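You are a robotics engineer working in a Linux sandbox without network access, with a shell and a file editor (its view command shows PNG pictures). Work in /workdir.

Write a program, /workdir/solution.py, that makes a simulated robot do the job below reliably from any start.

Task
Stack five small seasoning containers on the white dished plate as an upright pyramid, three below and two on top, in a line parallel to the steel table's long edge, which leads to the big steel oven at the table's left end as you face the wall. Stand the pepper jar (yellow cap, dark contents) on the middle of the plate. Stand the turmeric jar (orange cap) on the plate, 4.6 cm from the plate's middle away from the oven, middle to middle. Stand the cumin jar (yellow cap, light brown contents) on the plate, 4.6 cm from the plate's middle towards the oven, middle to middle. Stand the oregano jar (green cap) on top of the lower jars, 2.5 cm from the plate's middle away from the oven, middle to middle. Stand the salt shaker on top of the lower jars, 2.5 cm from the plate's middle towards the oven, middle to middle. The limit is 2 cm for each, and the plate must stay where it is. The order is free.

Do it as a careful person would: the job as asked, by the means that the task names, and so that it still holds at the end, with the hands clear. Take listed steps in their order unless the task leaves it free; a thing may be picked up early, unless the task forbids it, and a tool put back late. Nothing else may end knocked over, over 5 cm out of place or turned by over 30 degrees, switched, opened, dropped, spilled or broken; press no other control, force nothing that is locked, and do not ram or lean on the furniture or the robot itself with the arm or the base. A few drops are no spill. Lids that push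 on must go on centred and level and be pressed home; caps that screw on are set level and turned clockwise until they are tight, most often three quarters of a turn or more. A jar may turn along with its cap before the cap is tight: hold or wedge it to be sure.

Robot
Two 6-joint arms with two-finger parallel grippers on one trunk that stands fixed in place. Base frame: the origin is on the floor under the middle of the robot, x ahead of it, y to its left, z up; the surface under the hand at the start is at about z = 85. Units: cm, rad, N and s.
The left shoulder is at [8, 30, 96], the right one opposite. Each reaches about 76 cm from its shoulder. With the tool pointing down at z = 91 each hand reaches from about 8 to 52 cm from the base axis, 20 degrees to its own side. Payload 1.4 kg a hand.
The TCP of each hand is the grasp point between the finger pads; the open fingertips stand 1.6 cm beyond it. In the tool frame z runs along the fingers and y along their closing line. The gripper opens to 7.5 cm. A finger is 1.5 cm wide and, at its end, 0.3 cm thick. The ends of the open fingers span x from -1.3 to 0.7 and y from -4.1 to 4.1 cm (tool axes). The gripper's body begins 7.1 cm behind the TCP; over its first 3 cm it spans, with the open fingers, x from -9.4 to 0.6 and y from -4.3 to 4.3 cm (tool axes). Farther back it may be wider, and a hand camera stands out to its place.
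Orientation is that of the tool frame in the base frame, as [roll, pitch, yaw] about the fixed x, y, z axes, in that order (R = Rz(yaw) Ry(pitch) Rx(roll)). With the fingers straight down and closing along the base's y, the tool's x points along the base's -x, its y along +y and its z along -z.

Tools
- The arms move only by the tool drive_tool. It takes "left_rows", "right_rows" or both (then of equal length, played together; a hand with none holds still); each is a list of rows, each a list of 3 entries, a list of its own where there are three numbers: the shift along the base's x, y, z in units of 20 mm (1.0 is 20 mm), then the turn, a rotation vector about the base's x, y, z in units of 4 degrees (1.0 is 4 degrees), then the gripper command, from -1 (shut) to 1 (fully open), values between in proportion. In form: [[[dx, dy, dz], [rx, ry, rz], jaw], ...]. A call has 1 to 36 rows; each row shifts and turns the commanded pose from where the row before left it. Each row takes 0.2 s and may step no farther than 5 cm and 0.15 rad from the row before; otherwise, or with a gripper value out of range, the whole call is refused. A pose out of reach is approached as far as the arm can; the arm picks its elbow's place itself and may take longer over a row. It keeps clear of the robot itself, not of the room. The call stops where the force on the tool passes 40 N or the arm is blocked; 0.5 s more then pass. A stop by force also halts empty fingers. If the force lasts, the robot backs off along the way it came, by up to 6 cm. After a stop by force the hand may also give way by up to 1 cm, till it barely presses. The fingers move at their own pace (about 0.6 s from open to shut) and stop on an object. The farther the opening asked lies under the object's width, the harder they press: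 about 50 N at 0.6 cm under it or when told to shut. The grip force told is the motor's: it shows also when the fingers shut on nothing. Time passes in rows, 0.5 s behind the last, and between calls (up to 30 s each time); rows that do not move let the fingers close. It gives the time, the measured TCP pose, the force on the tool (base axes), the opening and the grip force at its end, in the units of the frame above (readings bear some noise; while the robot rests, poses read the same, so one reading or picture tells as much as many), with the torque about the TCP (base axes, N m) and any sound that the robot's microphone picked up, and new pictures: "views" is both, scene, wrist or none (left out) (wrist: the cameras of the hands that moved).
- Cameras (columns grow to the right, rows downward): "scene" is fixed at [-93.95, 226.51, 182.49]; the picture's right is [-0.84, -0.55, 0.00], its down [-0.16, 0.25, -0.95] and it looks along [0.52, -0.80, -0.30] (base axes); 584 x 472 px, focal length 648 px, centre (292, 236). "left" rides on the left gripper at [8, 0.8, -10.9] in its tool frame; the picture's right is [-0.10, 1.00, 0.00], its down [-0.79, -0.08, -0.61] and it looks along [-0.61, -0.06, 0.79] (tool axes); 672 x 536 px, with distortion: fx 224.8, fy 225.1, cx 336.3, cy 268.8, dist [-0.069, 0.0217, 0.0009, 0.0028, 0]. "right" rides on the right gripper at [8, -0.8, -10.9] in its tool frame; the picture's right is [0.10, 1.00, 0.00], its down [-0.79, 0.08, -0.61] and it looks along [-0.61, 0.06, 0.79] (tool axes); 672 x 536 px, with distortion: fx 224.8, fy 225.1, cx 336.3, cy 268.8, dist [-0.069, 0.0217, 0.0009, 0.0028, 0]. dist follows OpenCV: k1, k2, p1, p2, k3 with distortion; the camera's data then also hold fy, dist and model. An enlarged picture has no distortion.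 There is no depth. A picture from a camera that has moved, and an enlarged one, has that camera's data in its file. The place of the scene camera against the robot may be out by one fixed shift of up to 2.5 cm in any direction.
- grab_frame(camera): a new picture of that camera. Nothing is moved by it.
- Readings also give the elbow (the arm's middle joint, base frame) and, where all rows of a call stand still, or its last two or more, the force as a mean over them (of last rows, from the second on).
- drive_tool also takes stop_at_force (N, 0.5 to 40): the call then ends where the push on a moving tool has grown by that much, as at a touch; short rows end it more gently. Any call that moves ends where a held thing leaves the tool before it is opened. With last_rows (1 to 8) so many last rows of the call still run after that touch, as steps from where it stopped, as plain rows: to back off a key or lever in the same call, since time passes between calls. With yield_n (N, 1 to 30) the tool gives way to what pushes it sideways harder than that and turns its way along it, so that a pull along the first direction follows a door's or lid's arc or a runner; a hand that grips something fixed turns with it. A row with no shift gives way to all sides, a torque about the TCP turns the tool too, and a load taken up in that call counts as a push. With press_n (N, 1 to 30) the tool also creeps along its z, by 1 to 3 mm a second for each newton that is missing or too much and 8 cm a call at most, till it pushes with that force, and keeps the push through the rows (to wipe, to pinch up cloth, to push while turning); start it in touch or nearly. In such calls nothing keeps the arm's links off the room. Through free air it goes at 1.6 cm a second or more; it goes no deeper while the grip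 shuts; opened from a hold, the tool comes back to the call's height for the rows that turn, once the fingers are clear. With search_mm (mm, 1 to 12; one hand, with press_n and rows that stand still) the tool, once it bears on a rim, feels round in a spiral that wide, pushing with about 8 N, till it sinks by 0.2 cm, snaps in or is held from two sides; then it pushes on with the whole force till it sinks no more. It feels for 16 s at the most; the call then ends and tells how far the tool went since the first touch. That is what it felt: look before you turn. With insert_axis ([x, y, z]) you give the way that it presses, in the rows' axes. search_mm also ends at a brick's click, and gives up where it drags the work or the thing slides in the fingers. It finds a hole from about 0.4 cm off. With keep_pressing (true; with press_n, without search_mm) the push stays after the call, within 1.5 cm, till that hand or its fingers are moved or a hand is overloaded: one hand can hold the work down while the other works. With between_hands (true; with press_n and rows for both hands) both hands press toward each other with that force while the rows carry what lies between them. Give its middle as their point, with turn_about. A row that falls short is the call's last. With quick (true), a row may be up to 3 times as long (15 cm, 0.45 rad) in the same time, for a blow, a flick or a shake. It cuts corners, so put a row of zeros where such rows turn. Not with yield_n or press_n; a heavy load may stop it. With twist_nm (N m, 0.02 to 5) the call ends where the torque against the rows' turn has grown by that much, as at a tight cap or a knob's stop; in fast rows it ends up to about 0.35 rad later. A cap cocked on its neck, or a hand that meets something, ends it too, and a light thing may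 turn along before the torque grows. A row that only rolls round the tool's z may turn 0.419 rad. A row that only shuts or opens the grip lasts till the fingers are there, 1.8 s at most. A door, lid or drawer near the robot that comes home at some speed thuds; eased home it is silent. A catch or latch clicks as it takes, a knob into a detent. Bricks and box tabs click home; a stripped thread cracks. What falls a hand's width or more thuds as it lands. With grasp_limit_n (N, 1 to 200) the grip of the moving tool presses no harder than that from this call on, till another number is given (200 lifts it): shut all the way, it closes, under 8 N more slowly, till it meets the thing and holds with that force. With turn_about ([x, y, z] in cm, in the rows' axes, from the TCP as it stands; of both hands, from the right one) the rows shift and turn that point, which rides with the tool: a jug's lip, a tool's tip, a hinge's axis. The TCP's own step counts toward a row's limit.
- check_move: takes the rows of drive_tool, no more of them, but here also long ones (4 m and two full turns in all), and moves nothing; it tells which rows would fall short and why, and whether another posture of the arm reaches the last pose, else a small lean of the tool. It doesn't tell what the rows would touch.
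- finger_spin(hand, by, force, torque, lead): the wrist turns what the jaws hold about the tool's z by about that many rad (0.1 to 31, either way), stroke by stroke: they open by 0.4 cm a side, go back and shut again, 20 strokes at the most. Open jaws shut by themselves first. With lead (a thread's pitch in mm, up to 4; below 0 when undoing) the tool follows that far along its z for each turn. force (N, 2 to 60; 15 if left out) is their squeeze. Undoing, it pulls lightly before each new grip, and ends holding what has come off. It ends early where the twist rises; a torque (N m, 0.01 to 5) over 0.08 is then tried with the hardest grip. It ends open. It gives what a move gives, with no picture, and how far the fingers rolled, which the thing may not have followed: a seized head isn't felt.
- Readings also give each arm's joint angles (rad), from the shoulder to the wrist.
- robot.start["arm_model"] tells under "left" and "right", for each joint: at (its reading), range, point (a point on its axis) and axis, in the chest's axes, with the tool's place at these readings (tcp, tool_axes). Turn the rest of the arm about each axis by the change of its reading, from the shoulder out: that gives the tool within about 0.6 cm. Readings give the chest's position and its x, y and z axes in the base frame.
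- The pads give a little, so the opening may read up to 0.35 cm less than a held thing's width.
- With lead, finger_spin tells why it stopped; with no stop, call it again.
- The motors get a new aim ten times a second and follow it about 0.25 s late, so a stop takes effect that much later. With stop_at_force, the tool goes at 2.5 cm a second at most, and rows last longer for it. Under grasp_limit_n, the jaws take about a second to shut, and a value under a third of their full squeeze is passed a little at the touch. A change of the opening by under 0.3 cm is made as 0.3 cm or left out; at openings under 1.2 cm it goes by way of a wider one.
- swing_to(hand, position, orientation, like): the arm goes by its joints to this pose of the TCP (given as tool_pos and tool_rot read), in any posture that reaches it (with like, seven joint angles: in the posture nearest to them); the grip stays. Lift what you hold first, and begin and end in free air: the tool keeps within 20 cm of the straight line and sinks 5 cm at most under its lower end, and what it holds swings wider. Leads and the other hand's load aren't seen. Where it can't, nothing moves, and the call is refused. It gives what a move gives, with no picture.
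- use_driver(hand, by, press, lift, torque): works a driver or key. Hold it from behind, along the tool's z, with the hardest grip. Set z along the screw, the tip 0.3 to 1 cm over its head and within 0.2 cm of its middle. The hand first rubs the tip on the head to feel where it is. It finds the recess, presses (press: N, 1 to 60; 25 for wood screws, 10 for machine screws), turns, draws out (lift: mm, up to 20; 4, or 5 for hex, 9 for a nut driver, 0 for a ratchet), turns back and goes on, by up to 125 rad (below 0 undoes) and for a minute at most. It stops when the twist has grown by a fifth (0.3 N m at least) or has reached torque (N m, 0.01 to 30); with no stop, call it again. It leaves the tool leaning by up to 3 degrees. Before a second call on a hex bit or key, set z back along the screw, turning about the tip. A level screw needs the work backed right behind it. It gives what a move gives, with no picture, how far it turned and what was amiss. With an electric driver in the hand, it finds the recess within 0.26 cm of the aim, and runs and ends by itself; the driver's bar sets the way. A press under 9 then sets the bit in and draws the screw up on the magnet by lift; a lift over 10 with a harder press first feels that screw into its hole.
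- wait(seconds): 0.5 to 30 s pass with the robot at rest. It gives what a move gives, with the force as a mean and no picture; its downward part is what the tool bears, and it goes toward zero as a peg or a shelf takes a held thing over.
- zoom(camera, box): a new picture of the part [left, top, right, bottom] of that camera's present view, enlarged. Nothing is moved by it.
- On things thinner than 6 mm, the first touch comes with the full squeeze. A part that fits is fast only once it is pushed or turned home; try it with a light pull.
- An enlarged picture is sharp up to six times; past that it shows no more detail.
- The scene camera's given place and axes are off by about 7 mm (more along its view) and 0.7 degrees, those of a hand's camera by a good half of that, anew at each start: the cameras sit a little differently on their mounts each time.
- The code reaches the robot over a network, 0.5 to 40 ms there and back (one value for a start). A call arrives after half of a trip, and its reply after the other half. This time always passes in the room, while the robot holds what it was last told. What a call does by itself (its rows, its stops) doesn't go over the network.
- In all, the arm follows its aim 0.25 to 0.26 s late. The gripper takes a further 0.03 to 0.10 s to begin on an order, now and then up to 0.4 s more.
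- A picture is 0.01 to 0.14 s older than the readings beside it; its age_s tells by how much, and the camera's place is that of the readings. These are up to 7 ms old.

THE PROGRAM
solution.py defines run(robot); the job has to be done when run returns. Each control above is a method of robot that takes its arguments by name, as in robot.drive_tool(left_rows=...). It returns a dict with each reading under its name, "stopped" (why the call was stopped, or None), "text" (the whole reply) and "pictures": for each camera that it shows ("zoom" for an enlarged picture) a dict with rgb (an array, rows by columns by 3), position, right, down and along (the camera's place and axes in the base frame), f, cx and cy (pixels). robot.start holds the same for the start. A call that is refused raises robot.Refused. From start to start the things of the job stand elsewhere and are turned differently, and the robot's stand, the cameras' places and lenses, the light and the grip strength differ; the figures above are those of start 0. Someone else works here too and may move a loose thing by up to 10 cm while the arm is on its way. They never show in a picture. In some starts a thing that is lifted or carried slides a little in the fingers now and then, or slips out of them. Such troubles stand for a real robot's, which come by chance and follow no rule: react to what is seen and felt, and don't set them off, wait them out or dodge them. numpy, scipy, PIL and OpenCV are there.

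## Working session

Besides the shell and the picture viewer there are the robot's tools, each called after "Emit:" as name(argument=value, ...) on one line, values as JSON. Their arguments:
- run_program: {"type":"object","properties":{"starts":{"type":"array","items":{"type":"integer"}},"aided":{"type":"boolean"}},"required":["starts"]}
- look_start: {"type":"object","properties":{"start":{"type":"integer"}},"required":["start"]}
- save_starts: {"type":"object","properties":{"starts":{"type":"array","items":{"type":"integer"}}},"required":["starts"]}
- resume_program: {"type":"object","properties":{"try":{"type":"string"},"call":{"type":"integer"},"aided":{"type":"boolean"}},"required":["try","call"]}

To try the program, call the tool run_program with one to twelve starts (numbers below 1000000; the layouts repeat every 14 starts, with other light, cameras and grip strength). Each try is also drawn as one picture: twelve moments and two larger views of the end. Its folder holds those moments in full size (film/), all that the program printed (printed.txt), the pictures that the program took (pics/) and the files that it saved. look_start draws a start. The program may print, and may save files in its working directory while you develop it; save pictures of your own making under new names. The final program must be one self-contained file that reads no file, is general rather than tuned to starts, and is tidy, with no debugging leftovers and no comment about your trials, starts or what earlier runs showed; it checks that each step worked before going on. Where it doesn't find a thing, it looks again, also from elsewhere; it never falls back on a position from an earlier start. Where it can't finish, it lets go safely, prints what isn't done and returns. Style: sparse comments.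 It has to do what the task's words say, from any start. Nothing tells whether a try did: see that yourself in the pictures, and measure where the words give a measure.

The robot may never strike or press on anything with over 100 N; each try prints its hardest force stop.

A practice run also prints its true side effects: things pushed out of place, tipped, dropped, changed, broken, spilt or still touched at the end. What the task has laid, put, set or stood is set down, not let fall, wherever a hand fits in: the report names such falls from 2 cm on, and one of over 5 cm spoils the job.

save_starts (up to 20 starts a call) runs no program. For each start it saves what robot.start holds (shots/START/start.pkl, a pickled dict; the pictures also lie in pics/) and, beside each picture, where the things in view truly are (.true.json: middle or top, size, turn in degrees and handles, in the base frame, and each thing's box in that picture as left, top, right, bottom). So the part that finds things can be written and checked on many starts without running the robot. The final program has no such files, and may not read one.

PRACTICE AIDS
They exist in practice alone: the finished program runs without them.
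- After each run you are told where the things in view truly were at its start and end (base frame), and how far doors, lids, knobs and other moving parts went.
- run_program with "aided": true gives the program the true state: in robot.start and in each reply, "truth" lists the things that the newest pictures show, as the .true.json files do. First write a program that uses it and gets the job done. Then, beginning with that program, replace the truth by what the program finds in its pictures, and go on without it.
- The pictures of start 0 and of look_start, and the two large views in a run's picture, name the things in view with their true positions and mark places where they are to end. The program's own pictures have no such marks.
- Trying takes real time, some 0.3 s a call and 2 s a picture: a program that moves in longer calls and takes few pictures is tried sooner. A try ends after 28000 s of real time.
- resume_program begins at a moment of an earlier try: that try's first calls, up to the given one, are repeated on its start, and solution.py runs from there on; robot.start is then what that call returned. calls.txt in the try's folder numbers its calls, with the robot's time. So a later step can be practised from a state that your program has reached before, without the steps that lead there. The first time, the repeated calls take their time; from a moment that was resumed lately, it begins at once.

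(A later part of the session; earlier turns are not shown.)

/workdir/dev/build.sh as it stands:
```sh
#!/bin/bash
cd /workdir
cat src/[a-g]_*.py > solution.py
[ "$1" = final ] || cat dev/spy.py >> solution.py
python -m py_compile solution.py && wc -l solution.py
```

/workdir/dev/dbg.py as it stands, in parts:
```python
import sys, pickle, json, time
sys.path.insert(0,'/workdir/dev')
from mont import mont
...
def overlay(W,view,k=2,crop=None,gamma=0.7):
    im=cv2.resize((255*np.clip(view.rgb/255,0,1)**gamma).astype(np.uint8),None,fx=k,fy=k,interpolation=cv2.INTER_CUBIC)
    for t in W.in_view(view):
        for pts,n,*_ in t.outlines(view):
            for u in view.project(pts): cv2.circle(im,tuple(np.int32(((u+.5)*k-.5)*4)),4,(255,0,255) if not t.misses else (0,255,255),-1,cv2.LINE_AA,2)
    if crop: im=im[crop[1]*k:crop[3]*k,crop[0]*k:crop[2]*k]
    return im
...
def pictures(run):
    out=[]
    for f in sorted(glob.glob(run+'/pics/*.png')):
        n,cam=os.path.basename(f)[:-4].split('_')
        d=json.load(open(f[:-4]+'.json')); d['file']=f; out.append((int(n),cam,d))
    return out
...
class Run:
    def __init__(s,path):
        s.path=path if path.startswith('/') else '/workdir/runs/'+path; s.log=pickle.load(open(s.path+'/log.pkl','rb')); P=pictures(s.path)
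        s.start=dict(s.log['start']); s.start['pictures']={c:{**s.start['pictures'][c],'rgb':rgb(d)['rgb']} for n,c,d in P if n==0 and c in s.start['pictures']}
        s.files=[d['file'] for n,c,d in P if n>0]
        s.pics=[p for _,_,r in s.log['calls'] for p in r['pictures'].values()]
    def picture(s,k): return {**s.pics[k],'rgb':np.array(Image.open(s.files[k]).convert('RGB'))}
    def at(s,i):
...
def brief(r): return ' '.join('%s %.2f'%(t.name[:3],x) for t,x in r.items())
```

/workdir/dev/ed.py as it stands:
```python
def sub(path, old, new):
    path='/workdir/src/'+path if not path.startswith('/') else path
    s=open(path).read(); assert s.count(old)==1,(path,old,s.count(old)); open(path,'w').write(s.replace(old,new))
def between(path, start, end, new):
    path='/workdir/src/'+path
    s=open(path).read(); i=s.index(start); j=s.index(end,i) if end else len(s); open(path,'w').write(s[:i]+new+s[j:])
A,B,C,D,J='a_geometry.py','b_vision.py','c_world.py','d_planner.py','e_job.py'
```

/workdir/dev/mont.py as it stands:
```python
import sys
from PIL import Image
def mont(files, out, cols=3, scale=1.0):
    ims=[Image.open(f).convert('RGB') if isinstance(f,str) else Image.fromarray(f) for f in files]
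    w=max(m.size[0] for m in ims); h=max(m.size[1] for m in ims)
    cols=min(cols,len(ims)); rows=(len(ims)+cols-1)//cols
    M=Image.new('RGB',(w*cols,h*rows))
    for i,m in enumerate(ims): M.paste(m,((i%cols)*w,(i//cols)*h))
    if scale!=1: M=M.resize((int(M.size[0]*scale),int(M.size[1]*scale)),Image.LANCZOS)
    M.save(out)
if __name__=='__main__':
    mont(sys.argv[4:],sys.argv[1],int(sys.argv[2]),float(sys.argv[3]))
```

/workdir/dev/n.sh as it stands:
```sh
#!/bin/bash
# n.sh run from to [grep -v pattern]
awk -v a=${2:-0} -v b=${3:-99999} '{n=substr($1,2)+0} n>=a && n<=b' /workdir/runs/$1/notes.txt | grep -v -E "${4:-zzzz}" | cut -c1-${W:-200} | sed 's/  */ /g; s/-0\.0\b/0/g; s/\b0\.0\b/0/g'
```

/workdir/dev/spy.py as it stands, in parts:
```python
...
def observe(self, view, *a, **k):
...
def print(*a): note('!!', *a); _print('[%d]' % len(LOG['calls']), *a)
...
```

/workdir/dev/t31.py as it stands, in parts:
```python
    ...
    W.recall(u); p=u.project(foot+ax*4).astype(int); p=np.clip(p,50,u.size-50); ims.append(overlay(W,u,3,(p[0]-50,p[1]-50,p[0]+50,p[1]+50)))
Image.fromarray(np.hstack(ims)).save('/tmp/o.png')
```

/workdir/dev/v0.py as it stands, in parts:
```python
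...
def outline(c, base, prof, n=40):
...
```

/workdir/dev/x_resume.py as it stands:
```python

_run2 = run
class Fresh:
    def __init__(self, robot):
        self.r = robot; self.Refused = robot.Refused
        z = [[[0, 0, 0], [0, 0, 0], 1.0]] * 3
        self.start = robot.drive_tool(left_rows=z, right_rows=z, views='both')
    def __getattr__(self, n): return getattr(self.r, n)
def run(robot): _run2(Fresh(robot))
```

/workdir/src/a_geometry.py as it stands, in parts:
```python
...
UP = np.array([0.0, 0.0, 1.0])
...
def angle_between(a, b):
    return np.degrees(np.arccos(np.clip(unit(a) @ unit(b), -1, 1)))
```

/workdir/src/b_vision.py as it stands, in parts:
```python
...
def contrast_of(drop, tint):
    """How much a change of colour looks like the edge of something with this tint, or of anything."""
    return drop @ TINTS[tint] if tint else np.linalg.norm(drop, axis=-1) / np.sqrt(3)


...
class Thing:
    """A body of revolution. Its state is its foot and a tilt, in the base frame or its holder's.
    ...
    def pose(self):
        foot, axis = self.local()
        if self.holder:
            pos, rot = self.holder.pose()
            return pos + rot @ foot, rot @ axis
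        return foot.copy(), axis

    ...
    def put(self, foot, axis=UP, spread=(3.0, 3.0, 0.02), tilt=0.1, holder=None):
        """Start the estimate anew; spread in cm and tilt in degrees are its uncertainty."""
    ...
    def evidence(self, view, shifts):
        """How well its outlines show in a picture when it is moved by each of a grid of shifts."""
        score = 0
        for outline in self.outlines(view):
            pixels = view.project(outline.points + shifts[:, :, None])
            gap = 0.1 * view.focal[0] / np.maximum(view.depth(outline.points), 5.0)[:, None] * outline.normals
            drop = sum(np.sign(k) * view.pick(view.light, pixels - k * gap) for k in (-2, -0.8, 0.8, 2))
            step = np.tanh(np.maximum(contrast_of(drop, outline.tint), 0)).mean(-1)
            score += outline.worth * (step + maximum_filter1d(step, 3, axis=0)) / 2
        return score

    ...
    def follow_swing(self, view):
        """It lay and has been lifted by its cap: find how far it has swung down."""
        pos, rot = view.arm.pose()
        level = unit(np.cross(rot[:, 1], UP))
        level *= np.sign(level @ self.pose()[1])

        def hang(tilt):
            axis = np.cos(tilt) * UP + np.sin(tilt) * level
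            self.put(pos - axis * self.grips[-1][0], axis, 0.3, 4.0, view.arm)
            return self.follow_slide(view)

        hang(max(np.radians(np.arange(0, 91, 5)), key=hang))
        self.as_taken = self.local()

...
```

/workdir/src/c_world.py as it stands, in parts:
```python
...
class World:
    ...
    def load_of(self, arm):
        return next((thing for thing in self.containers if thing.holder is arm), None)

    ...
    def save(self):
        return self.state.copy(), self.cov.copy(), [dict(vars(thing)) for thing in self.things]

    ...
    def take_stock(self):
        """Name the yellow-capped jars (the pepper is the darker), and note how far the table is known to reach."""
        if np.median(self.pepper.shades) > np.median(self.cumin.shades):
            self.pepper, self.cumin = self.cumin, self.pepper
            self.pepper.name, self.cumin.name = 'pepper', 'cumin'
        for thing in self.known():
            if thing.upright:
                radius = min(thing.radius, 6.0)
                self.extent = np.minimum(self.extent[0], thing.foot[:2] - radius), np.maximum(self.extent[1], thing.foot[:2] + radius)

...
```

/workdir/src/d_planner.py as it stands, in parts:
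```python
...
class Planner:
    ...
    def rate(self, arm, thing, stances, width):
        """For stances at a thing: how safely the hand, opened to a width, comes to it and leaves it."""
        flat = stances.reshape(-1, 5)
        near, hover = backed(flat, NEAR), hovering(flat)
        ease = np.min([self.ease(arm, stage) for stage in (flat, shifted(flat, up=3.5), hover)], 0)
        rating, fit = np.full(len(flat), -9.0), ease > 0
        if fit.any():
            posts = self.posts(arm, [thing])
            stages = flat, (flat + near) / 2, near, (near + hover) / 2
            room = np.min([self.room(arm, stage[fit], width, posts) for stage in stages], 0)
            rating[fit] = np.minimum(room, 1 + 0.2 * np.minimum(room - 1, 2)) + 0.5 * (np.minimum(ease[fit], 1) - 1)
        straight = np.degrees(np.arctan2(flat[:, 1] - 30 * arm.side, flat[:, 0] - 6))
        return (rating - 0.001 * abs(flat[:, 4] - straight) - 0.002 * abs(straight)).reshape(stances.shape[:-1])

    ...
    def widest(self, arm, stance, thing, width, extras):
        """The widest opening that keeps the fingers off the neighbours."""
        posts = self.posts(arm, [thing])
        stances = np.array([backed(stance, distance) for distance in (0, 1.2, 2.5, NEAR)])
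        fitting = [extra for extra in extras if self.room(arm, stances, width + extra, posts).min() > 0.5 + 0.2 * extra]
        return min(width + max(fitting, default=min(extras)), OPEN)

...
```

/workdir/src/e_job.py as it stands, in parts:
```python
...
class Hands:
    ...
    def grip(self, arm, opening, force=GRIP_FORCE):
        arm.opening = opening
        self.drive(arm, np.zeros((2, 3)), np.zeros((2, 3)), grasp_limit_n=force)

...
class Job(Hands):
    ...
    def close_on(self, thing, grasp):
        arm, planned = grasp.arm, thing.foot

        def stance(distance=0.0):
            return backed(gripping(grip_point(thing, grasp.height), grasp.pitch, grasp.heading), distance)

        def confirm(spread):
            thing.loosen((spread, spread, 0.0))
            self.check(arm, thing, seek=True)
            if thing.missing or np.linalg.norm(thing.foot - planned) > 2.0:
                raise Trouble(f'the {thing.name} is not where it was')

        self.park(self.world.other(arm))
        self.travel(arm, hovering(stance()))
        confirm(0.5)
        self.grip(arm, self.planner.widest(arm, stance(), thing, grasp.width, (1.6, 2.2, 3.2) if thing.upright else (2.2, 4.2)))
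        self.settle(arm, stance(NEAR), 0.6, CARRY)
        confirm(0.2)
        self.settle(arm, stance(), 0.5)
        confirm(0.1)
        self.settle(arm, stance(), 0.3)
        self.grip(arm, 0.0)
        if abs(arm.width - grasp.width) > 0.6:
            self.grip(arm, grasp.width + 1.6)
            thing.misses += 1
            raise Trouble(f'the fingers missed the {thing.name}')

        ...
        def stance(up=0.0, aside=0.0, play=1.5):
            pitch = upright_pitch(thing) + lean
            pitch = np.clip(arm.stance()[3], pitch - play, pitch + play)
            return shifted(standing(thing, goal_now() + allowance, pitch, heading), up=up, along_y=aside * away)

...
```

```bash
cd /workdir && W=210 dev/n.sh 018_start0 14 64 'sweep|widest'
```

```text
[15 139s] drive r 12 [ 35.98 -37.75 110.94 56.73 29.88] w 7.49 0 F [-1.2, 3.2, -3.6] 
[16 139s] obs 0 l pep 0.9 -0.2,0.1,0 | cum 0.9 -0.3,0.2,0 | tur 0.9 0.5,-0.8,0 | ore 0.2 -8.7,8.2,2.8 t0/90 | tim 1.0 0.3,0.1,0
[16 139s] obs 1 r tur 0.8 0.4,0,0 | tim 1.0 0.5,0.6,0
[16 139s] obs 2 l pep 1.0 -0.5,0.8,0 | cum 0.9 -0.9,1.1,0 | tur 0.9 0,0.5,0 | tim 1.0 -0.3,1.1,0
[16 139s] obs 3 r pep 0.8 0,0.1,0 t1/0 | cum 0.9 -1.0,1.1,0 | tur 0.7 0,0.5,0 | tim 1.0 -0.4,1.1,0
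[16 139s] obs 4 l pep 0.9 -0.1,0.5,-0.1 | cum 0.9 -1.2,1.3,0 | tur 0.7 0,0.9,0 | ore 0.1 -9.0,8.6,2.8 t0/90 | tim 1.0 -0.6,1.4,0
[16 139s] obs 5 r pep 0.8 -0.2,0.4,-0.1 | cum 0.9 -1.1,1.1,0 | tur 0.9 -0.2,0.8,0 | ore 0.1 -9.0,8.6,2.8 t0/90 | tim 1.0 -0.6,1.2,0
[16 139s] obs 6 l pep 0.9 -0.5,0.7,-0.1 | cum 0.9 -1.6,1.3,0 | tur 0.8 -0.3,1.0,0 | ore 0.2 -9.2,8.4,2.8 t0/90 | tim 1.0 -0.9,1.5,0 | pla 1.0 -1.1,1.1,0
[16 139s] obs 7 r tur 0.8 -0.4,1.1,0 | tim 1.0 -1.0,1.5,0 | pla 1.0 -1.2,1.1,0
[16 139s] obs 8 l pep 1.0 -0.4,0.8,-0.1 | cum 0.9 -1.4,1.2,0 | tur 0.9 -0.2,1.1,0 | tim 1.0 -0.8,1.4,0 | pla 1.0 -0.9,1.1,0
[16 139s] obs 9 r pep 0.9 -0.3,0.8,-0.1 | cum 0.9 -1.3,1.2,0 | tur 0.8 -0.2,1.1,0 | tim 1.0 -0.8,1.5,0 | pla 1.0 -0.9,1.1,0
[16 139s] obs 10 l pep 0.9 -0.3,0.8,-0.1 | cum 0.9 -1.4,1.3,0 | tur 0.8 -0.2,1.2,0 | ore 0.1 -9.0,8.4,2.8 t0/90 | tim 1.0 -0.8,1.5,0 | pla 1.0 -0.9,1.1,0
[16 139s] obs 11 r pep 0.8 -0.4,0.8,-0.1 | cum 0.9 -1.4,1.3,0 | tur 0.9 -0.3,1.1,0 | ore 0.1 -9.0,8.4,2.8 t0/90 | tim 1.0 -0.8,1.5,0 | pla 0.9 -0.9,1.1,0
[16 139s] >> withdraw (left)
[17 150s] drive l 2 [ 35.21 37.93 110.16 54.91 -29.25] w 7.49 0 F [-0.2, -2.9, -3.1] 
[17 150s] >> withdraw (right)
[18 151s] drive r 2 [ 36.24 -37.66 111.14 57.33 31.69] w 7.49 0.1 F [-0.3, 3.2, -2.5] 
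[19 151s] obs 12 l pep 0.9 -0.4,0.8,-0.1 | cum 0.9 -1.4,1.3,0 | tur 0.8 -0.3,1.2,0 | ore 0.2 -9.0,8.4,2.8 t0/90 | tim 1.0 -0.8,1.5,0 | pla 1.0 -0.9,1.1,0
[20 151s] obs 13 r pep 0.8 -0.4,0.8,-0.1 | cum 0.9 -1.4,1.3,0 | tur 0.9 -0.3,1.2,0 | ore 0.1 -9.0,8.4,2.8 t0/90 | tim 1.0 -0.8,1.5,0 | pla 0.9 -0.9,1.1,0
[20 151s] route (left,[ 35. 36. 112. 40. 5.]) -> [[ 35. 36. 112. 40. 5.]]
[21 157s] drive l 14 [ 35.12 36.16 111.96 40.58 5.05] w 7.49 0.1 F [-2.4, 1.3, -3.7] 
[22 157s] obs 14 l pep 0.9 -0.4,0.8,-0.1 | cum 0.9 -1.4,1.3,0 | tur 0.9 -0.3,1.2,0 | ore 0.2 -9.0,8.4,2.8 t0/90 | tim 1.0 -0.8,1.5,0 | pla 1.0 -0.9,1.1,0
[22 157s] route (right,[ 35. -36. 112. 40. -5.]) -> [[ 35. -36. 112. 40. -5.]]
[23 161s] drive r 15 [ 35.05 -35.94 112.06 40.26 -4.88] w 7.49 0.1 F [-2.8, 0.3, -2.6] 
[24 161s] obs 15 r tur 0.8 -0.3,1.2,0 | tim 1.0 -0.8,1.5,0
[24 161s] find_lying oregano False ([47.42 11.23 87.16],[-0.84 0.55 -0.01])
[24 161s] find_lying salt False ([39.67 43.27 87.12],[ 0.93 0.37 -0.06])
[24 161s] >> stand_up (oregano)
[24 161s] raising (oregano) -> (0.96,left,9.4,3.9,47.,-30.)
[24 161s] route (right,[ 36. -38. 111. 56. 30.]) -> [[ 36. -38. 111. 56. 30.]]
[25 171s] drive r 14 [ 35.91 -38.1 111.17 55.75 29.51] w 7.49 0.1 F [-0.6, 3.2, -0.9] 
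[25 171s] route (left,[ 33.69 19.77 102.5 47. -30. ]) -> [[ 33.69 19.77 102.5 47. -30. ]]
[26 174s] drive l 13 [ 33.55 19.81 102.89 47.36 -29.98] w 7.49 0 F [2.2, 0.8, 2.8] 
[27 174s] obs 16 l pep 0.9 -0.3,1.0,-0.1 | cum 0.9 -1.3,1.5,0 | tur 0.7 -0.2,1.3,0 | ore 0.8 -0.5,1.0,-0.1 t91/90 | tim 1.0 -0.7,1.7,0 | pla 1.0 -0.8,1.3,0
[28 176s] drive l 2 [ 33.69 19.9 102.8 47.33 -29.96] w 6.01 0.1 F [-0.4, 1.2, 1.5] 
[29 180s] drive l 16 [ 36.14 18.51 90.27 46.28 -29.78] w 6.01 0.1 F [0.6, 1.2, 1.1] 
[30 180s] obs 17 l pep 0.8 -0.3,1.0,-0.1 | cum 0.6 -1.3,1.4,0 | tur 0.8 -0.2,1.3,0 | ore 0.8 -0.4,0.9,-0.1 t91/90 | tim 1.0 -0.8,1.7,0 | pla 1.0 -0.9,1.3,0
[31 183s] drive l 11 [ 39.61 16.44 87.44 47.52 -30.14] w 6.01 0.1 F [-1.7, 2.6, 0.9] 
[32 183s] obs 18 l pep 0.9 -0.4,1.0,-0.1 | tur 0.9 -0.2,1.3,0 | ore 1.0 -0.3,0.8,-0.1 t91/90 | tim 1.0 -0.8,1.7,0 | pla 1.0 -0.9,1.3,0
[33 184s] drive l 2 [ 39.69 16.4 87.37 47.5 -30.11] w 3.83 27.3 F [-2.7, 2.8, 0.5] 
[34 186s] drive l 2 [ 39.75 16.38 87.43 47.73 -30.06] w 4.75 0 F [-2.7, 1.1, -0.2] 
[35 187s] drive l 2 [ 39.74 16.37 87.43 47.73 -30.06] w 3.89 3.2 F [-2.9, 0.7, -0.1] 
[36 192s] drive l 21 [ 36.49 18.09 96.08 45.75 -29.97] w 3.89 3.1 F [-0.2, -1.0, -6.3] 
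[37 193s] drive l 2 [ 36.48 18.08 96.09 45.74 -30.23] w 3.83 26.1 F [0.4, -2.0, -3.1] 
[39 193s] SLIDE oregano [-1. 0.6 -2.4]
[39 193s] SLIDE oregano [ 4.2 -2.5 1.4]
[39 193s] obs 19 l pep 0.9 -0.3,1.0,-0.1 | cum 0.7 -1.3,1.4,0 | tur 0.5 -0.3,1.3,0 | ore* 0.5 6.6,-2.7,2.5 t92/13 | tim 1.0 -0.8,1.6,0 | pla 1.0 -0.9,1.3,0
[39 193s] >> set_aside (oregano)
[39 193s] delivery (oregano,[48.92 11.43 85. ]) -> (1.06,0.,90.)
[39 193s] >> place (oregano,)
[40 193s] SLIDE oregano [-0.2 0.1 0.6]
[40 193s] SLIDE oregano [ 4.2 -2.5 1.4]
[40 193s] obs 20 l pep 0.9 -0.3,1.0,0 | cum 0.7 -1.3,1.4,0 | tur 0.5 -0.3,1.3,0 | ore* 0.6 6.5,-2.6,2.7 t90/13 | tim 1.0 -0.7,1.6,0 | pla 1.0 -0.9,1.3,0
[40 193s] delivery (oregano,[48.92 11.43 85. ]) -> (1.03,0.,90.)
[40 193s] route (left,[ 49.63 13.21 101.27 -43.92 90. ],oregano) -> [[ 30.41 18.37 96.04 40.37 4.63] [ 36.77 11.65 100.04 -4.61 51.29] [ 49.63 13.21 101.27 -43.92 90. ]]
[41 202s] drive l 28 [30.52 18.36 96.32 41.01 4.08] w 3.83 26.1 F [-0.4, 2.4, -4.1] 
[42 202s] SLIDE oregano [5.9 0.4 0.9]
[42 202s] obs 21 l pep 0.9 -0.3,1.0,0 | cum 0.8 -1.3,1.4,0 | tur 0.8 -0.3,1.3,0 | ore* 0.5 7.4,1.9,2.1 t86/9 | sal 0.9 -1.3,1.0,0 t93/93 | pla 0.8 -0.9,1.3,0
[44 214s] drive l 51 [ 37.26 11.8 100.19 -2.61 51.87] w 3.83 26.2 F [-4.2, 1.5, -2.9] 
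[45 214s] SLIDE oregano [0.6 0.8 1.3]
[45 214s] obs 22 l pep 1.0 -0.4,1.0,0 | tur 0.9 -0.3,1.3,0 | ore* 0.7 3.6,7.2,-3.5 t39/35
[46 222s] drive l 34 [ 46.62 12.85 100.6 -33.9 81.27] w 3.83 26.3 F [0.6, 1.1, 0.5] 
[47 222s] obs 23 l pep 0.1 -2.8,-1.9,-8.5 t1/66 | tur 0.8 -0.2,1.4,0 | ore* 0.6 -0.5,5.6,-6.7 t7/66 | sal 0.5 -1.3,1.1,0 t93/93 | tim 1.0 -0.8,1.7,0
[48 226s] drive l 11 [ 49.48 13.14 101.01 -43.65 89.9 ] w 3.83 26.2 F [-3.6, -2.2, -2.2] 
[49 226s] SLIDE oregano [-0.5 -0.4 -5.9]
[49 226s] obs 24 l pep 0.1 -6.4,-1.7,-9.8 t1/76 | cum 0.4 -1.3,1.4,0 | tur 0.8 -0.2,1.3,0 | tim 1.0 -0.8,1.7,0
[50 226s] SLIDE oregano [0. 2.2 1.2]
[50 226s] obs 25 r z pep 0 -6.4,-1.7,-9.8 t1/76 | cum 0.5 -1.3,1.4,0 | tur 1.0 -0.2,1.3,0 | ore* 0.2 -1.8,4.0,-13.0 t8/76 | sal 0.7 -1.3,1.1,-0.1 t93/93 | tim 0.9 -0.8,1.7,0 | pla 1.0 -0.9,1.4,0
[50 226s] !! the oregano is not seen in the hand
[51 229s] drive l 2 [ 49.45 13.15 101.06 -43.69 89.88] w 3.83 25.7 F [-1.1, -0.3, -0.6] 
[51 229s] >> set_aside (oregano)
[51 229s] delivery (oregano,[52.97 9.5 85. ]) -> (-9.05,0.,-24.)
[51 229s] delivery (oregano,[52.97 6.5 85. ]) -> (-9.06,0.,-24.)
[51 229s] delivery (oregano,[55.97 9.5 85. ]) -> (-9.05,0.,-24.)
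[51 229s] delivery (oregano,[52.97 3.5 85. ]) -> (-9.06,0.,-30.)
[51 229s] delivery (oregano,[55.97 6.5 85. ]) -> (-9.06,0.,-24.)
[51 229s] delivery (oregano,[49.97 0.5 85. ]) -> (-9.07,0.,-36.)
[51 229s] delivery (oregano,[58.97 9.5 85. ]) -> (-9.05,0.,-24.)
[51 229s] delivery (oregano,[58.97 12.5 85. ]) -> (-9.04,0.,-18.)
[51 229s] delivery (oregano,[58.97 6.5 85. ]) -> (-9.05,0.,-24.)
[51 229s] delivery (oregano,[46.97 -2.5 85. ]) -> (-9.08,0.,-36.)
[51 229s] delivery (oregano,[49.97 -2.5 85. ]) -> (-9.08,0.,-36.)
[51 229s] delivery (oregano,[43.97 -2.5 85. ]) -> (-9.09,0.,-42.)
[51 229s] delivery (oregano,[61.97 9.5 85. ]) -> (-9.05,0.,-18.)
[51 229s] delivery (oregano,[61.97 12.5 85. ]) -> (-9.04,0.,-18.)
[51 229s] delivery (oregano,[61.97 6.5 85. ]) -> (-9.05,0.,-24.)
[51 229s] delivery (oregano,[46.97 -5.5 85. ]) -> (-9.09,0.,-42.)
[51 229s] delivery (oregano,[49.97 -5.5 85. ]) -> (-9.08,0.,-42.)
[51 229s] delivery (oregano,[43.97 -5.5 85. ]) -> (-9.09,0.,-42.)
[51 229s] delivery (oregano,[64.97 9.5 85. ]) -> (-9.04,0.,-18.)
[51 229s] delivery (oregano,[64.97 12.5 85. ]) -> (-9.04,0.,-18.)
[51 229s] delivery (oregano,[64.97 6.5 85. ]) -> (-9.05,0.,-24.)
[51 229s] delivery (oregano,[64.97 15.5 85. ]) -> (-9.03,0.,-12.)
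[51 229s] delivery (oregano,[64.97 3.5 85. ]) -> (-9.05,0.,-24.)
[51 229s] delivery (oregano,[46.97 -8.5 85. ]) -> (-9.09,0.,-42.)
[51 229s] delivery (oregano,[49.97 -8.5 85. ]) -> (-9.09,0.,-42.)
[52 230s] drive l 2 [ 49.45 13.15 101.06 -43.69 89.88] w 3.83 26.6 F [-0.2, -0.3, -1.1] 
[52 230s] >> set_aside (oregano)
[52 230s] delivery (oregano,[52.97 9.5 85. ]) -> (-9.05,0.,-24.)
[52 230s] delivery (oregano,[52.97 6.5 85. ]) -> (-9.06,0.,-24.)
[52 230s] delivery (oregano,[55.97 9.5 85. ]) -> (-9.05,0.,-24.)
[52 230s] delivery (oregano,[52.97 3.5 85. ]) -> (-9.06,0.,-30.)
[52 230s] delivery (oregano,[55.97 6.5 85. ]) -> (-9.06,0.,-24.)
[52 230s] delivery (oregano,[49.97 0.5 85. ]) -> (-9.07,0.,-36.)
[52 230s] delivery (oregano,[58.97 9.5 85. ]) -> (-9.05,0.,-24.)
[52 230s] delivery (oregano,[58.97 12.5 85. ]) -> (-9.04,0.,-18.)
[52 230s] delivery (oregano,[58.97 6.5 85. ]) -> (-9.05,0.,-24.)
[52 230s] delivery (oregano,[46.97 -2.5 85. ]) -> (-9.08,0.,-36.)
[52 230s] delivery (oregano,[49.97 -2.5 85. ]) -> (-9.08,0.,-36.)
[52 230s] delivery (oregano,[43.97 -2.5 85. ]) -> (-9.09,0.,-42.)
[52 230s] delivery (oregano,[61.97 9.5 85. ]) -> (-9.05,0.,-18.)
[52 230s] delivery (oregano,[61.97 12.5 85. ]) -> (-9.04,0.,-18.)
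[52 230s] delivery (oregano,[61.97 6.5 85. ]) -> (-9.05,0.,-24.)
[52 230s] delivery (oregano,[46.97 -5.5 85. ]) -> (-9.09,0.,-42.)
[52 230s] delivery (oregano,[49.97 -5.5 85. ]) -> (-9.08,0.,-42.)
[52 230s] delivery (oregano,[43.97 -5.5 85. ]) -> (-9.09,0.,-42.)
[52 230s] delivery (oregano,[64.97 9.5 85. ]) -> (-9.04,0.,-18.)
[52 230s] delivery (oregano,[64.97 12.5 85. ]) -> (-9.04,0.,-18.)
[52 230s] delivery (oregano,[64.97 6.5 85. ]) -> (-9.05,0.,-24.)
[52 230s] delivery (oregano,[64.97 15.5 85. ]) -> (-9.03,0.,-12.)
[52 230s] delivery (oregano,[64.97 3.5 85. ]) -> (-9.05,0.,-24.)
[52 230s] delivery (oregano,[46.97 -8.5 85. ]) -> (-9.09,0.,-42.)
[52 230s] delivery (oregano,[49.97 -8.5 85. ]) -> (-9.09,0.,-42.)
[53 231s] drive l 2 [ 49.45 13.15 101.06 -43.69 89.88] w 3.83 26.3 F [-0.5, -0.3, -0.6] 
[53 231s] >> lower_blindly (oregano)
[54 232s] drive l 5 [ 47.74 13.53 100.98 -44.12 89.76] w 3.83 26.2 F [7.7, 1.2, -0.1] 
[55 234s] drive l 6 [ 47.54 13.52 99.02 -44.33 90.24] w 3.83 26.8 F [4.9, 0.3, -0.2] 
[56 235s] drive l 2 [ 47.39 13.51 99.01 -44.46 89.95] w 3.83 26.3 F [-5.8, -1.2, -3.0] 
[56 235s] >> release (oregano,85.)
[57 236s] drive l 2 [ 47.44 13.34 99.36 -45.43 89.98] w 6.63 0 F [-1.2, -1.3, -0.5] 
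[57 236s] >> withdraw (left)
[58 239s] drive l 11 [ 47.62 9.63 102.98 -45.99 89.82] w 6.63 0.1 F [-0.5, 0.5, -1.8] 
[59 240s] drive l 3 [ 47.42 6.77 105.1 -45.79 89.77] w 6.63 0 F [-7.9, 0.7, -2.7] 
[60 242s] drive l 2 [ 47.51 6.89 105.17 -45.91 89.87] w 7.49 0 F [-0.2, 0.2, 0.2] 
[61 242s] obs 26 l pep 0 -6.4,-4.0,2.8 t1/90 | tur 0.9 -0.2,1.4,0 | ore 0.2 -2.6,1.3,2.8 t0/90
[61 242s] >> withdraw (left)
[62 244s] drive l 2 [ 47.56 6.98 105.21 -45.93 90.04] w 7.49 0 F [0.1, 0.1, -0.2] 
[62 244s] >> withdraw (right)
[63 245s] drive r 2 [ 35.88 -37.97 111.2 55.72 29.64] w 7.49 0.1 F [-1.0, 2.5, -2.0] 
[63 245s] !! no clear way for the left arm
[63 245s] >> withdraw (left)
[64 253s] drive l 2 [ 47.56 6.98 105.21 -45.93 90.04] w 7.49 0 F [-0.7, 0.9, 0.3] 
[64 253s] >> withdraw (right)
```

View /workdir/runs/018_start0/film.png

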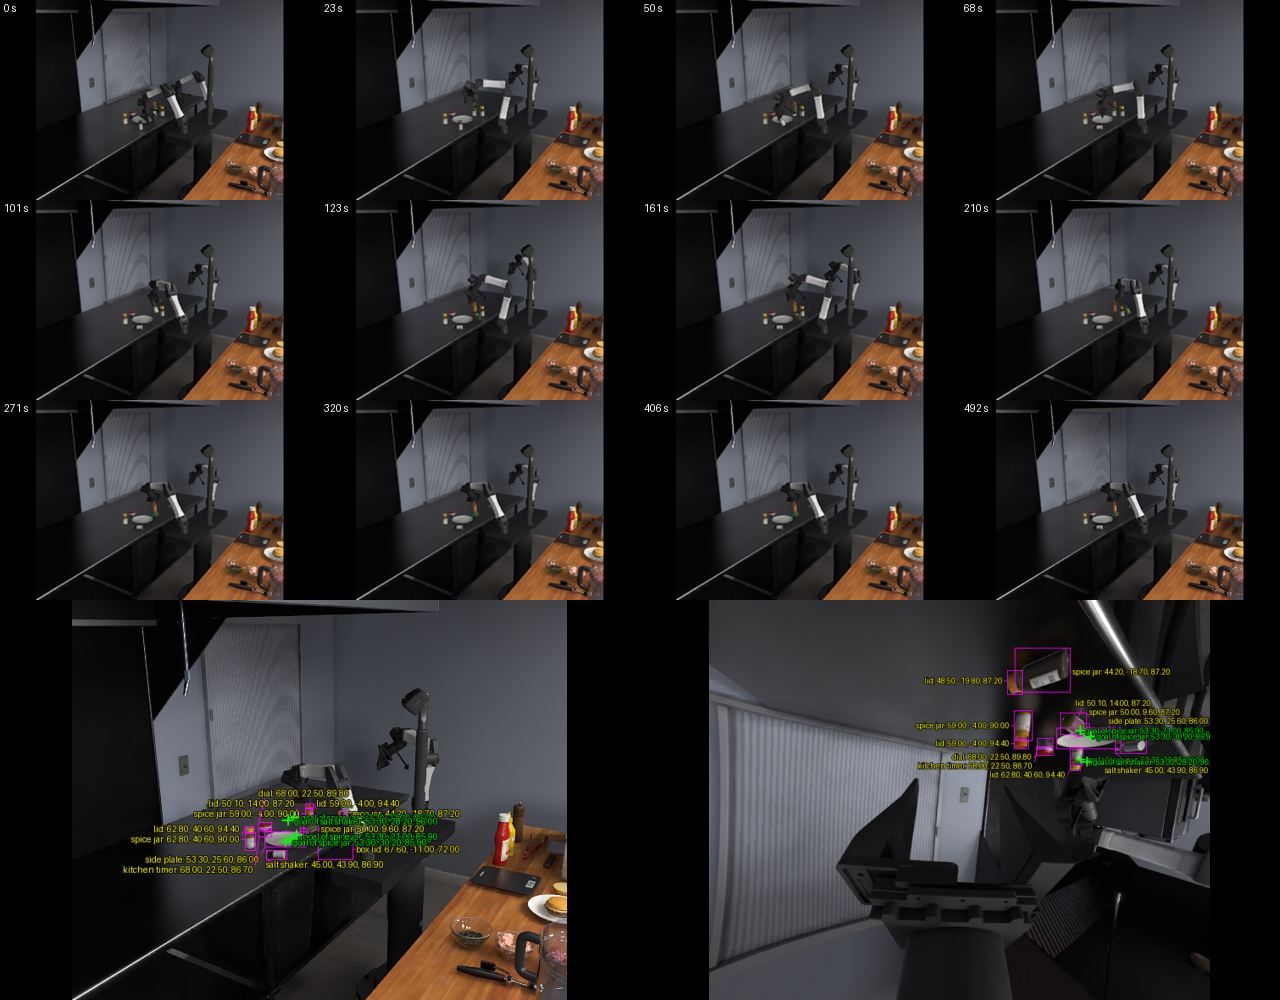

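```bash
cd /workdir && python - <<'E'
import sys; sys.path.insert(0,'dev')
from ed import *
sub(B,"step = np.tanh(np.maximum(contrast_of(drop, outline.tint), 0)).mean(-1)","step = np.tanh(np.maximum(contrast_of(drop, outline.tint), 0)).sum(-1) / max(len(gap), 4)")
sub(B,"np.arange(0, 91, 5)","np.arange(0, 51, 4)")
sub(J,"""self.grip(arm, self.planner.widest(arm, stance(), thing, grasp.width, (1.6, 2.2, 3.2) if thing.upright else (2.2, 4.2)))""","""if thing.upright:
            self.grip(arm, self.planner.widest(arm, stance(), thing, grasp.width, (1.6, 2.2, 3.2)))""")
sub(D,"rating, fit = np.full(len(flat), -9.0), ease > 0","rating, fit = np.full(len(flat), -9.0), (ease > 0) & (flat[:, 3] > 10)")
E
cat > dev/t32.py <<'E'
import sys; sys.path.insert(0,'/workdir/dev')
from dbg import *
R=Run(sys.argv[1]); i=int(sys.argv[2]); W0,v0=R.at(i-1); W,v=R.at(i)
t=W.load_of(v.arm); t0=getattr(W0,t.name); t.put(*t0.pose())
fs=Thing.follow_slide
def f(self,view):
    b=self.foot; r=fs(self,view); print('%.0f %.2f'%(angle_between(self.pose()[1],UP),r),(self.foot-b).round(1),end='; '); return r
Thing.follow_slide=f
t.follow_swing(v); print(); im=overlay(W,v,1); W.observe(v); print(brief(W.shares),angle_between(t.pose()[1],UP),t.foot)
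Image.fromarray(np.hstack([im,overlay(W,v,1)])).save('/tmp/o.png')
E
python dev/t32.py 018_start0 19
```

```text
Traceback (most recent call last):
  File "/workdir/dev/t32.py", line 3, in <module>
    R=Run(sys.argv[1]); i=int(sys.argv[2]); W0,v0=R.at(i-1); W,v=R.at(i)
                                                  ~~~~^^^^^
  File "/workdir/dev/dbg.py", line 59, in at
    o=s.log['obs'][i]; W=World(s.start); arms={a.hand:a for a in W.arms}
                         ~~~~~^^^^^^^^^
  File "/tmp/_src.py", line 639, in __init__
    self.arms = [Arm(self, hand, start) for hand in SIDE]
                 ~~~^^^^^^^^^^^^^^^^^^^
  File "/tmp/_src.py", line 545, in __init__
    picture = start['pictures'][hand]
              ~~~~~~~~~~~~~~~~~^^^^^^
KeyError: 'left'
```

View /tmp/o.png

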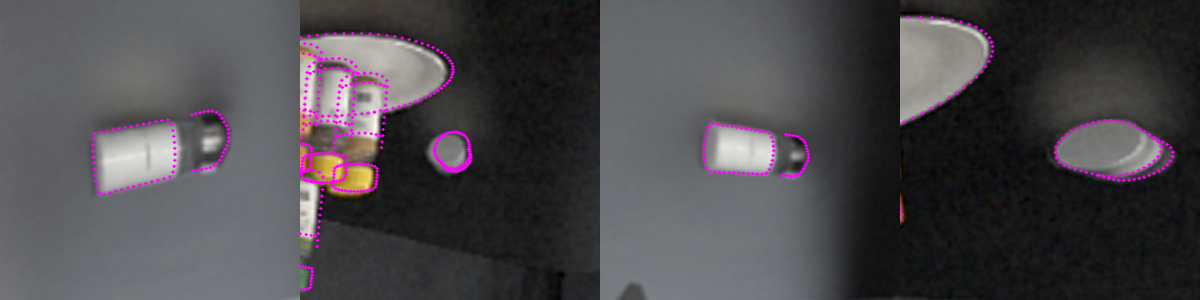

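```bash
cd /workdir && ls runs/018_start0/pics | grep png | head -8 | tr '\n' ' '; python - <<'E'
s=open('dev/dbg.py').read()
s=s.replace("P=pictures(s.path)\n","P=pictures(s.path)\n        first=min(n for n,c,d in P if c=='left')\n        if sum(n==first for n,c,d in P)<2: first=next(n for n,c,d in P if n>first and c=='left')\n").replace("if n==0 and c in","if n==first and c in").replace("for n,c,d in P if n>0]","for n,c,d in P if n>first]")
open('dev/dbg.py','w').write(s)
E
python dev/t32.py 018_start0 19
```

```text
115_left.png 116_left.png 116_right.png 116_scene.png 118_left.png 120_left.png 123_right.png 125_right.png 0 1.70 [ 2.1 -1.2 -1.5]; 4 2.20 [ 2.2 -1.3 -1.5]; 8 2.49 [ 0.6 -0.3 -0.3]; 12 2.78 [0. 0. 0.]; 16 2.50 [0. 0. 0.]; 20 2.08 [0. 0. 0.]; 24 2.00 [ 2.4 -1.4 -4.3]; 28 1.89 [ 1.2 -0.7 -3.5]; 32 1.84 [-1.6  0.9 -1.6]; 36 1.52 [-0.9  0.5 -0.5]; 40 1.43 [-0.8  0.5 -0.8]; 44 1.37 [-1.1  0.6 -0.8]; 48 1.23 [-0.6  0.3 -1.3]; 12 2.78 [0. 0. 0.]; 
12 2.78 [0. 0. 0.]; pep 0.89 cum 0.66 ore 0.86 tim 1.00 pla 1.00 16.61314442366175 [38.49 16.34 86.72]
```

View /tmp/o.png

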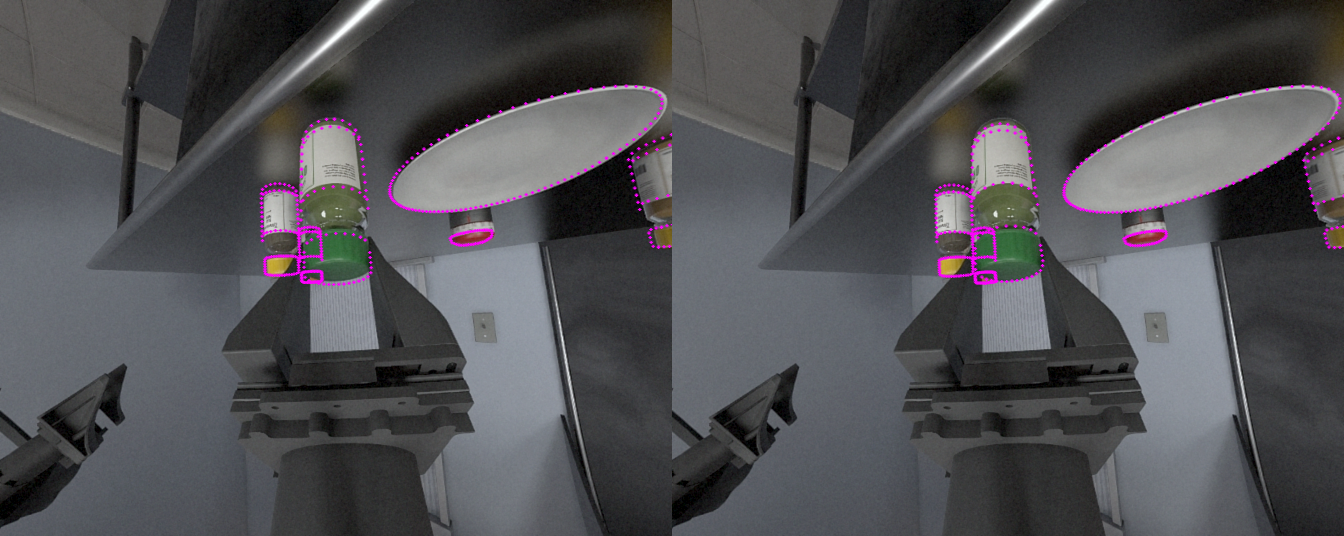

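```bash
cd /workdir && dev/build.sh; cat dev/x_resume.py >> solution.py
```

```text
1825 solution.py
```

Emit:
resume_program(try="017_start0", call=97, aided=true)

```text
start 0: the program ran to its end; ended at 1108 s after 590 calls; force stops 0; side effects: salt shaker tipped; salt shaker was let fall 4 cm into its place; picture: runs/019_start0/film.png
truly, at the start (base frame, cm): spice jar middle [44.0, 4.5, 90.0], turned -90.0 degrees; side plate middle [53.3, 25.6, 86.0], turned -90.0 degrees; spice jar middle [59.0, -4.0, 90.0], turned 7.0 degrees; spice jar middle [62.8, 40.6, 90.0], turned -97.0 degrees; spice jar middle [51.2, 8.2, 90.0], turned -87.0 degrees; steel table top top [56.6, 45.0, 85.0], turned -90.0 degrees; salt shaker middle [42.5, 43.3, 89.4], turned 77.0 degrees; lid middle [51.2, 8.2, 94.4], turned -87.0 degrees; lid middle [62.8, 40.6, 94.4], turned -97.0 degrees; lid middle [44.0, 4.5, 94.4], turned -90.0 degrees; dial middle [68.0, 22.5, 89.8], turned to 0.0 degrees (shut 0.0, open 355.0); kitchen timer middle [68.0, 22.5, 86.7], turned -90.0 degrees; box lid middle [67.6, 33.0, 72.0], turned -90.0 degrees; lid middle [59.0, -4.0, 94.4], turned 7.0 degrees; box lid middle [67.6, -11.0, 72.0], turned -90.0 degrees
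truly, at the end (base frame, cm): spice jar middle [53.4, 25.7, 90.6], turned -103.0 degrees; side plate middle [53.3, 25.6, 86.0], turned -90.0 degrees; spice jar middle [53.0, 21.4, 90.6], turned 42.0 degrees; spice jar middle [53.7, 30.5, 90.6], turned -162.0 degrees; spice jar middle [53.3, 23.4, 101.0], turned 19.0 degrees; steel table top top [56.6, 45.0, 85.0], turned -90.0 degrees; salt shaker middle [45.0, 43.9, 86.9], turned 111.0 degrees; lid middle [53.3, 23.4, 105.4], turned 19.0 degrees; lid middle [53.7, 30.5, 95.1], turned -162.0 degrees; lid middle [53.4, 25.7, 95.1], turned -103.0 degrees; lid middle [53.0, 21.4, 95.1], turned 42.0 degrees; dial middle [68.0, 22.5, 89.8], turned to 0.0 degrees (shut 0.0, open 355.0); kitchen timer middle [68.0, 22.5, 86.7], turned -90.0 degrees
truly, parts that move: dial turns from 0 (shut) to 355 (open) degrees: 0 at the start, 0 to 0 on the way, 0 at the end
[35] the left arm was stopped: stopped in row 16 (left hand): the held thing left the tool; the commanded pose is now the measured one
[42] the oregano is not where it was
[69] the oregano is not seen in the hand
[299] the salt is not where it was
[314] the salt is not where it was
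[330] the salt is not where it was
[345] the salt is not where it was
[358] the salt is not where it was
[371] the salt is not where it was
[384] the salt is not where it was
[397] the salt is not where it was
[413] the salt is not where it was
[428] the salt is not where it was
[441] the salt is not where it was
[454] the salt is not where it was
[467] the salt is not where it was
[479] the salt is not where it was
[485] the salt is not where it was
[498] the salt is not where it was
[514] the salt is not where it was
[529] the salt is not where it was
[542] the salt is not where it was
[555] the salt is not where it was
[571] the salt is not where it was
[586] the salt is not where it was
[589] Stopped, too many tries. Not in place: salt
```

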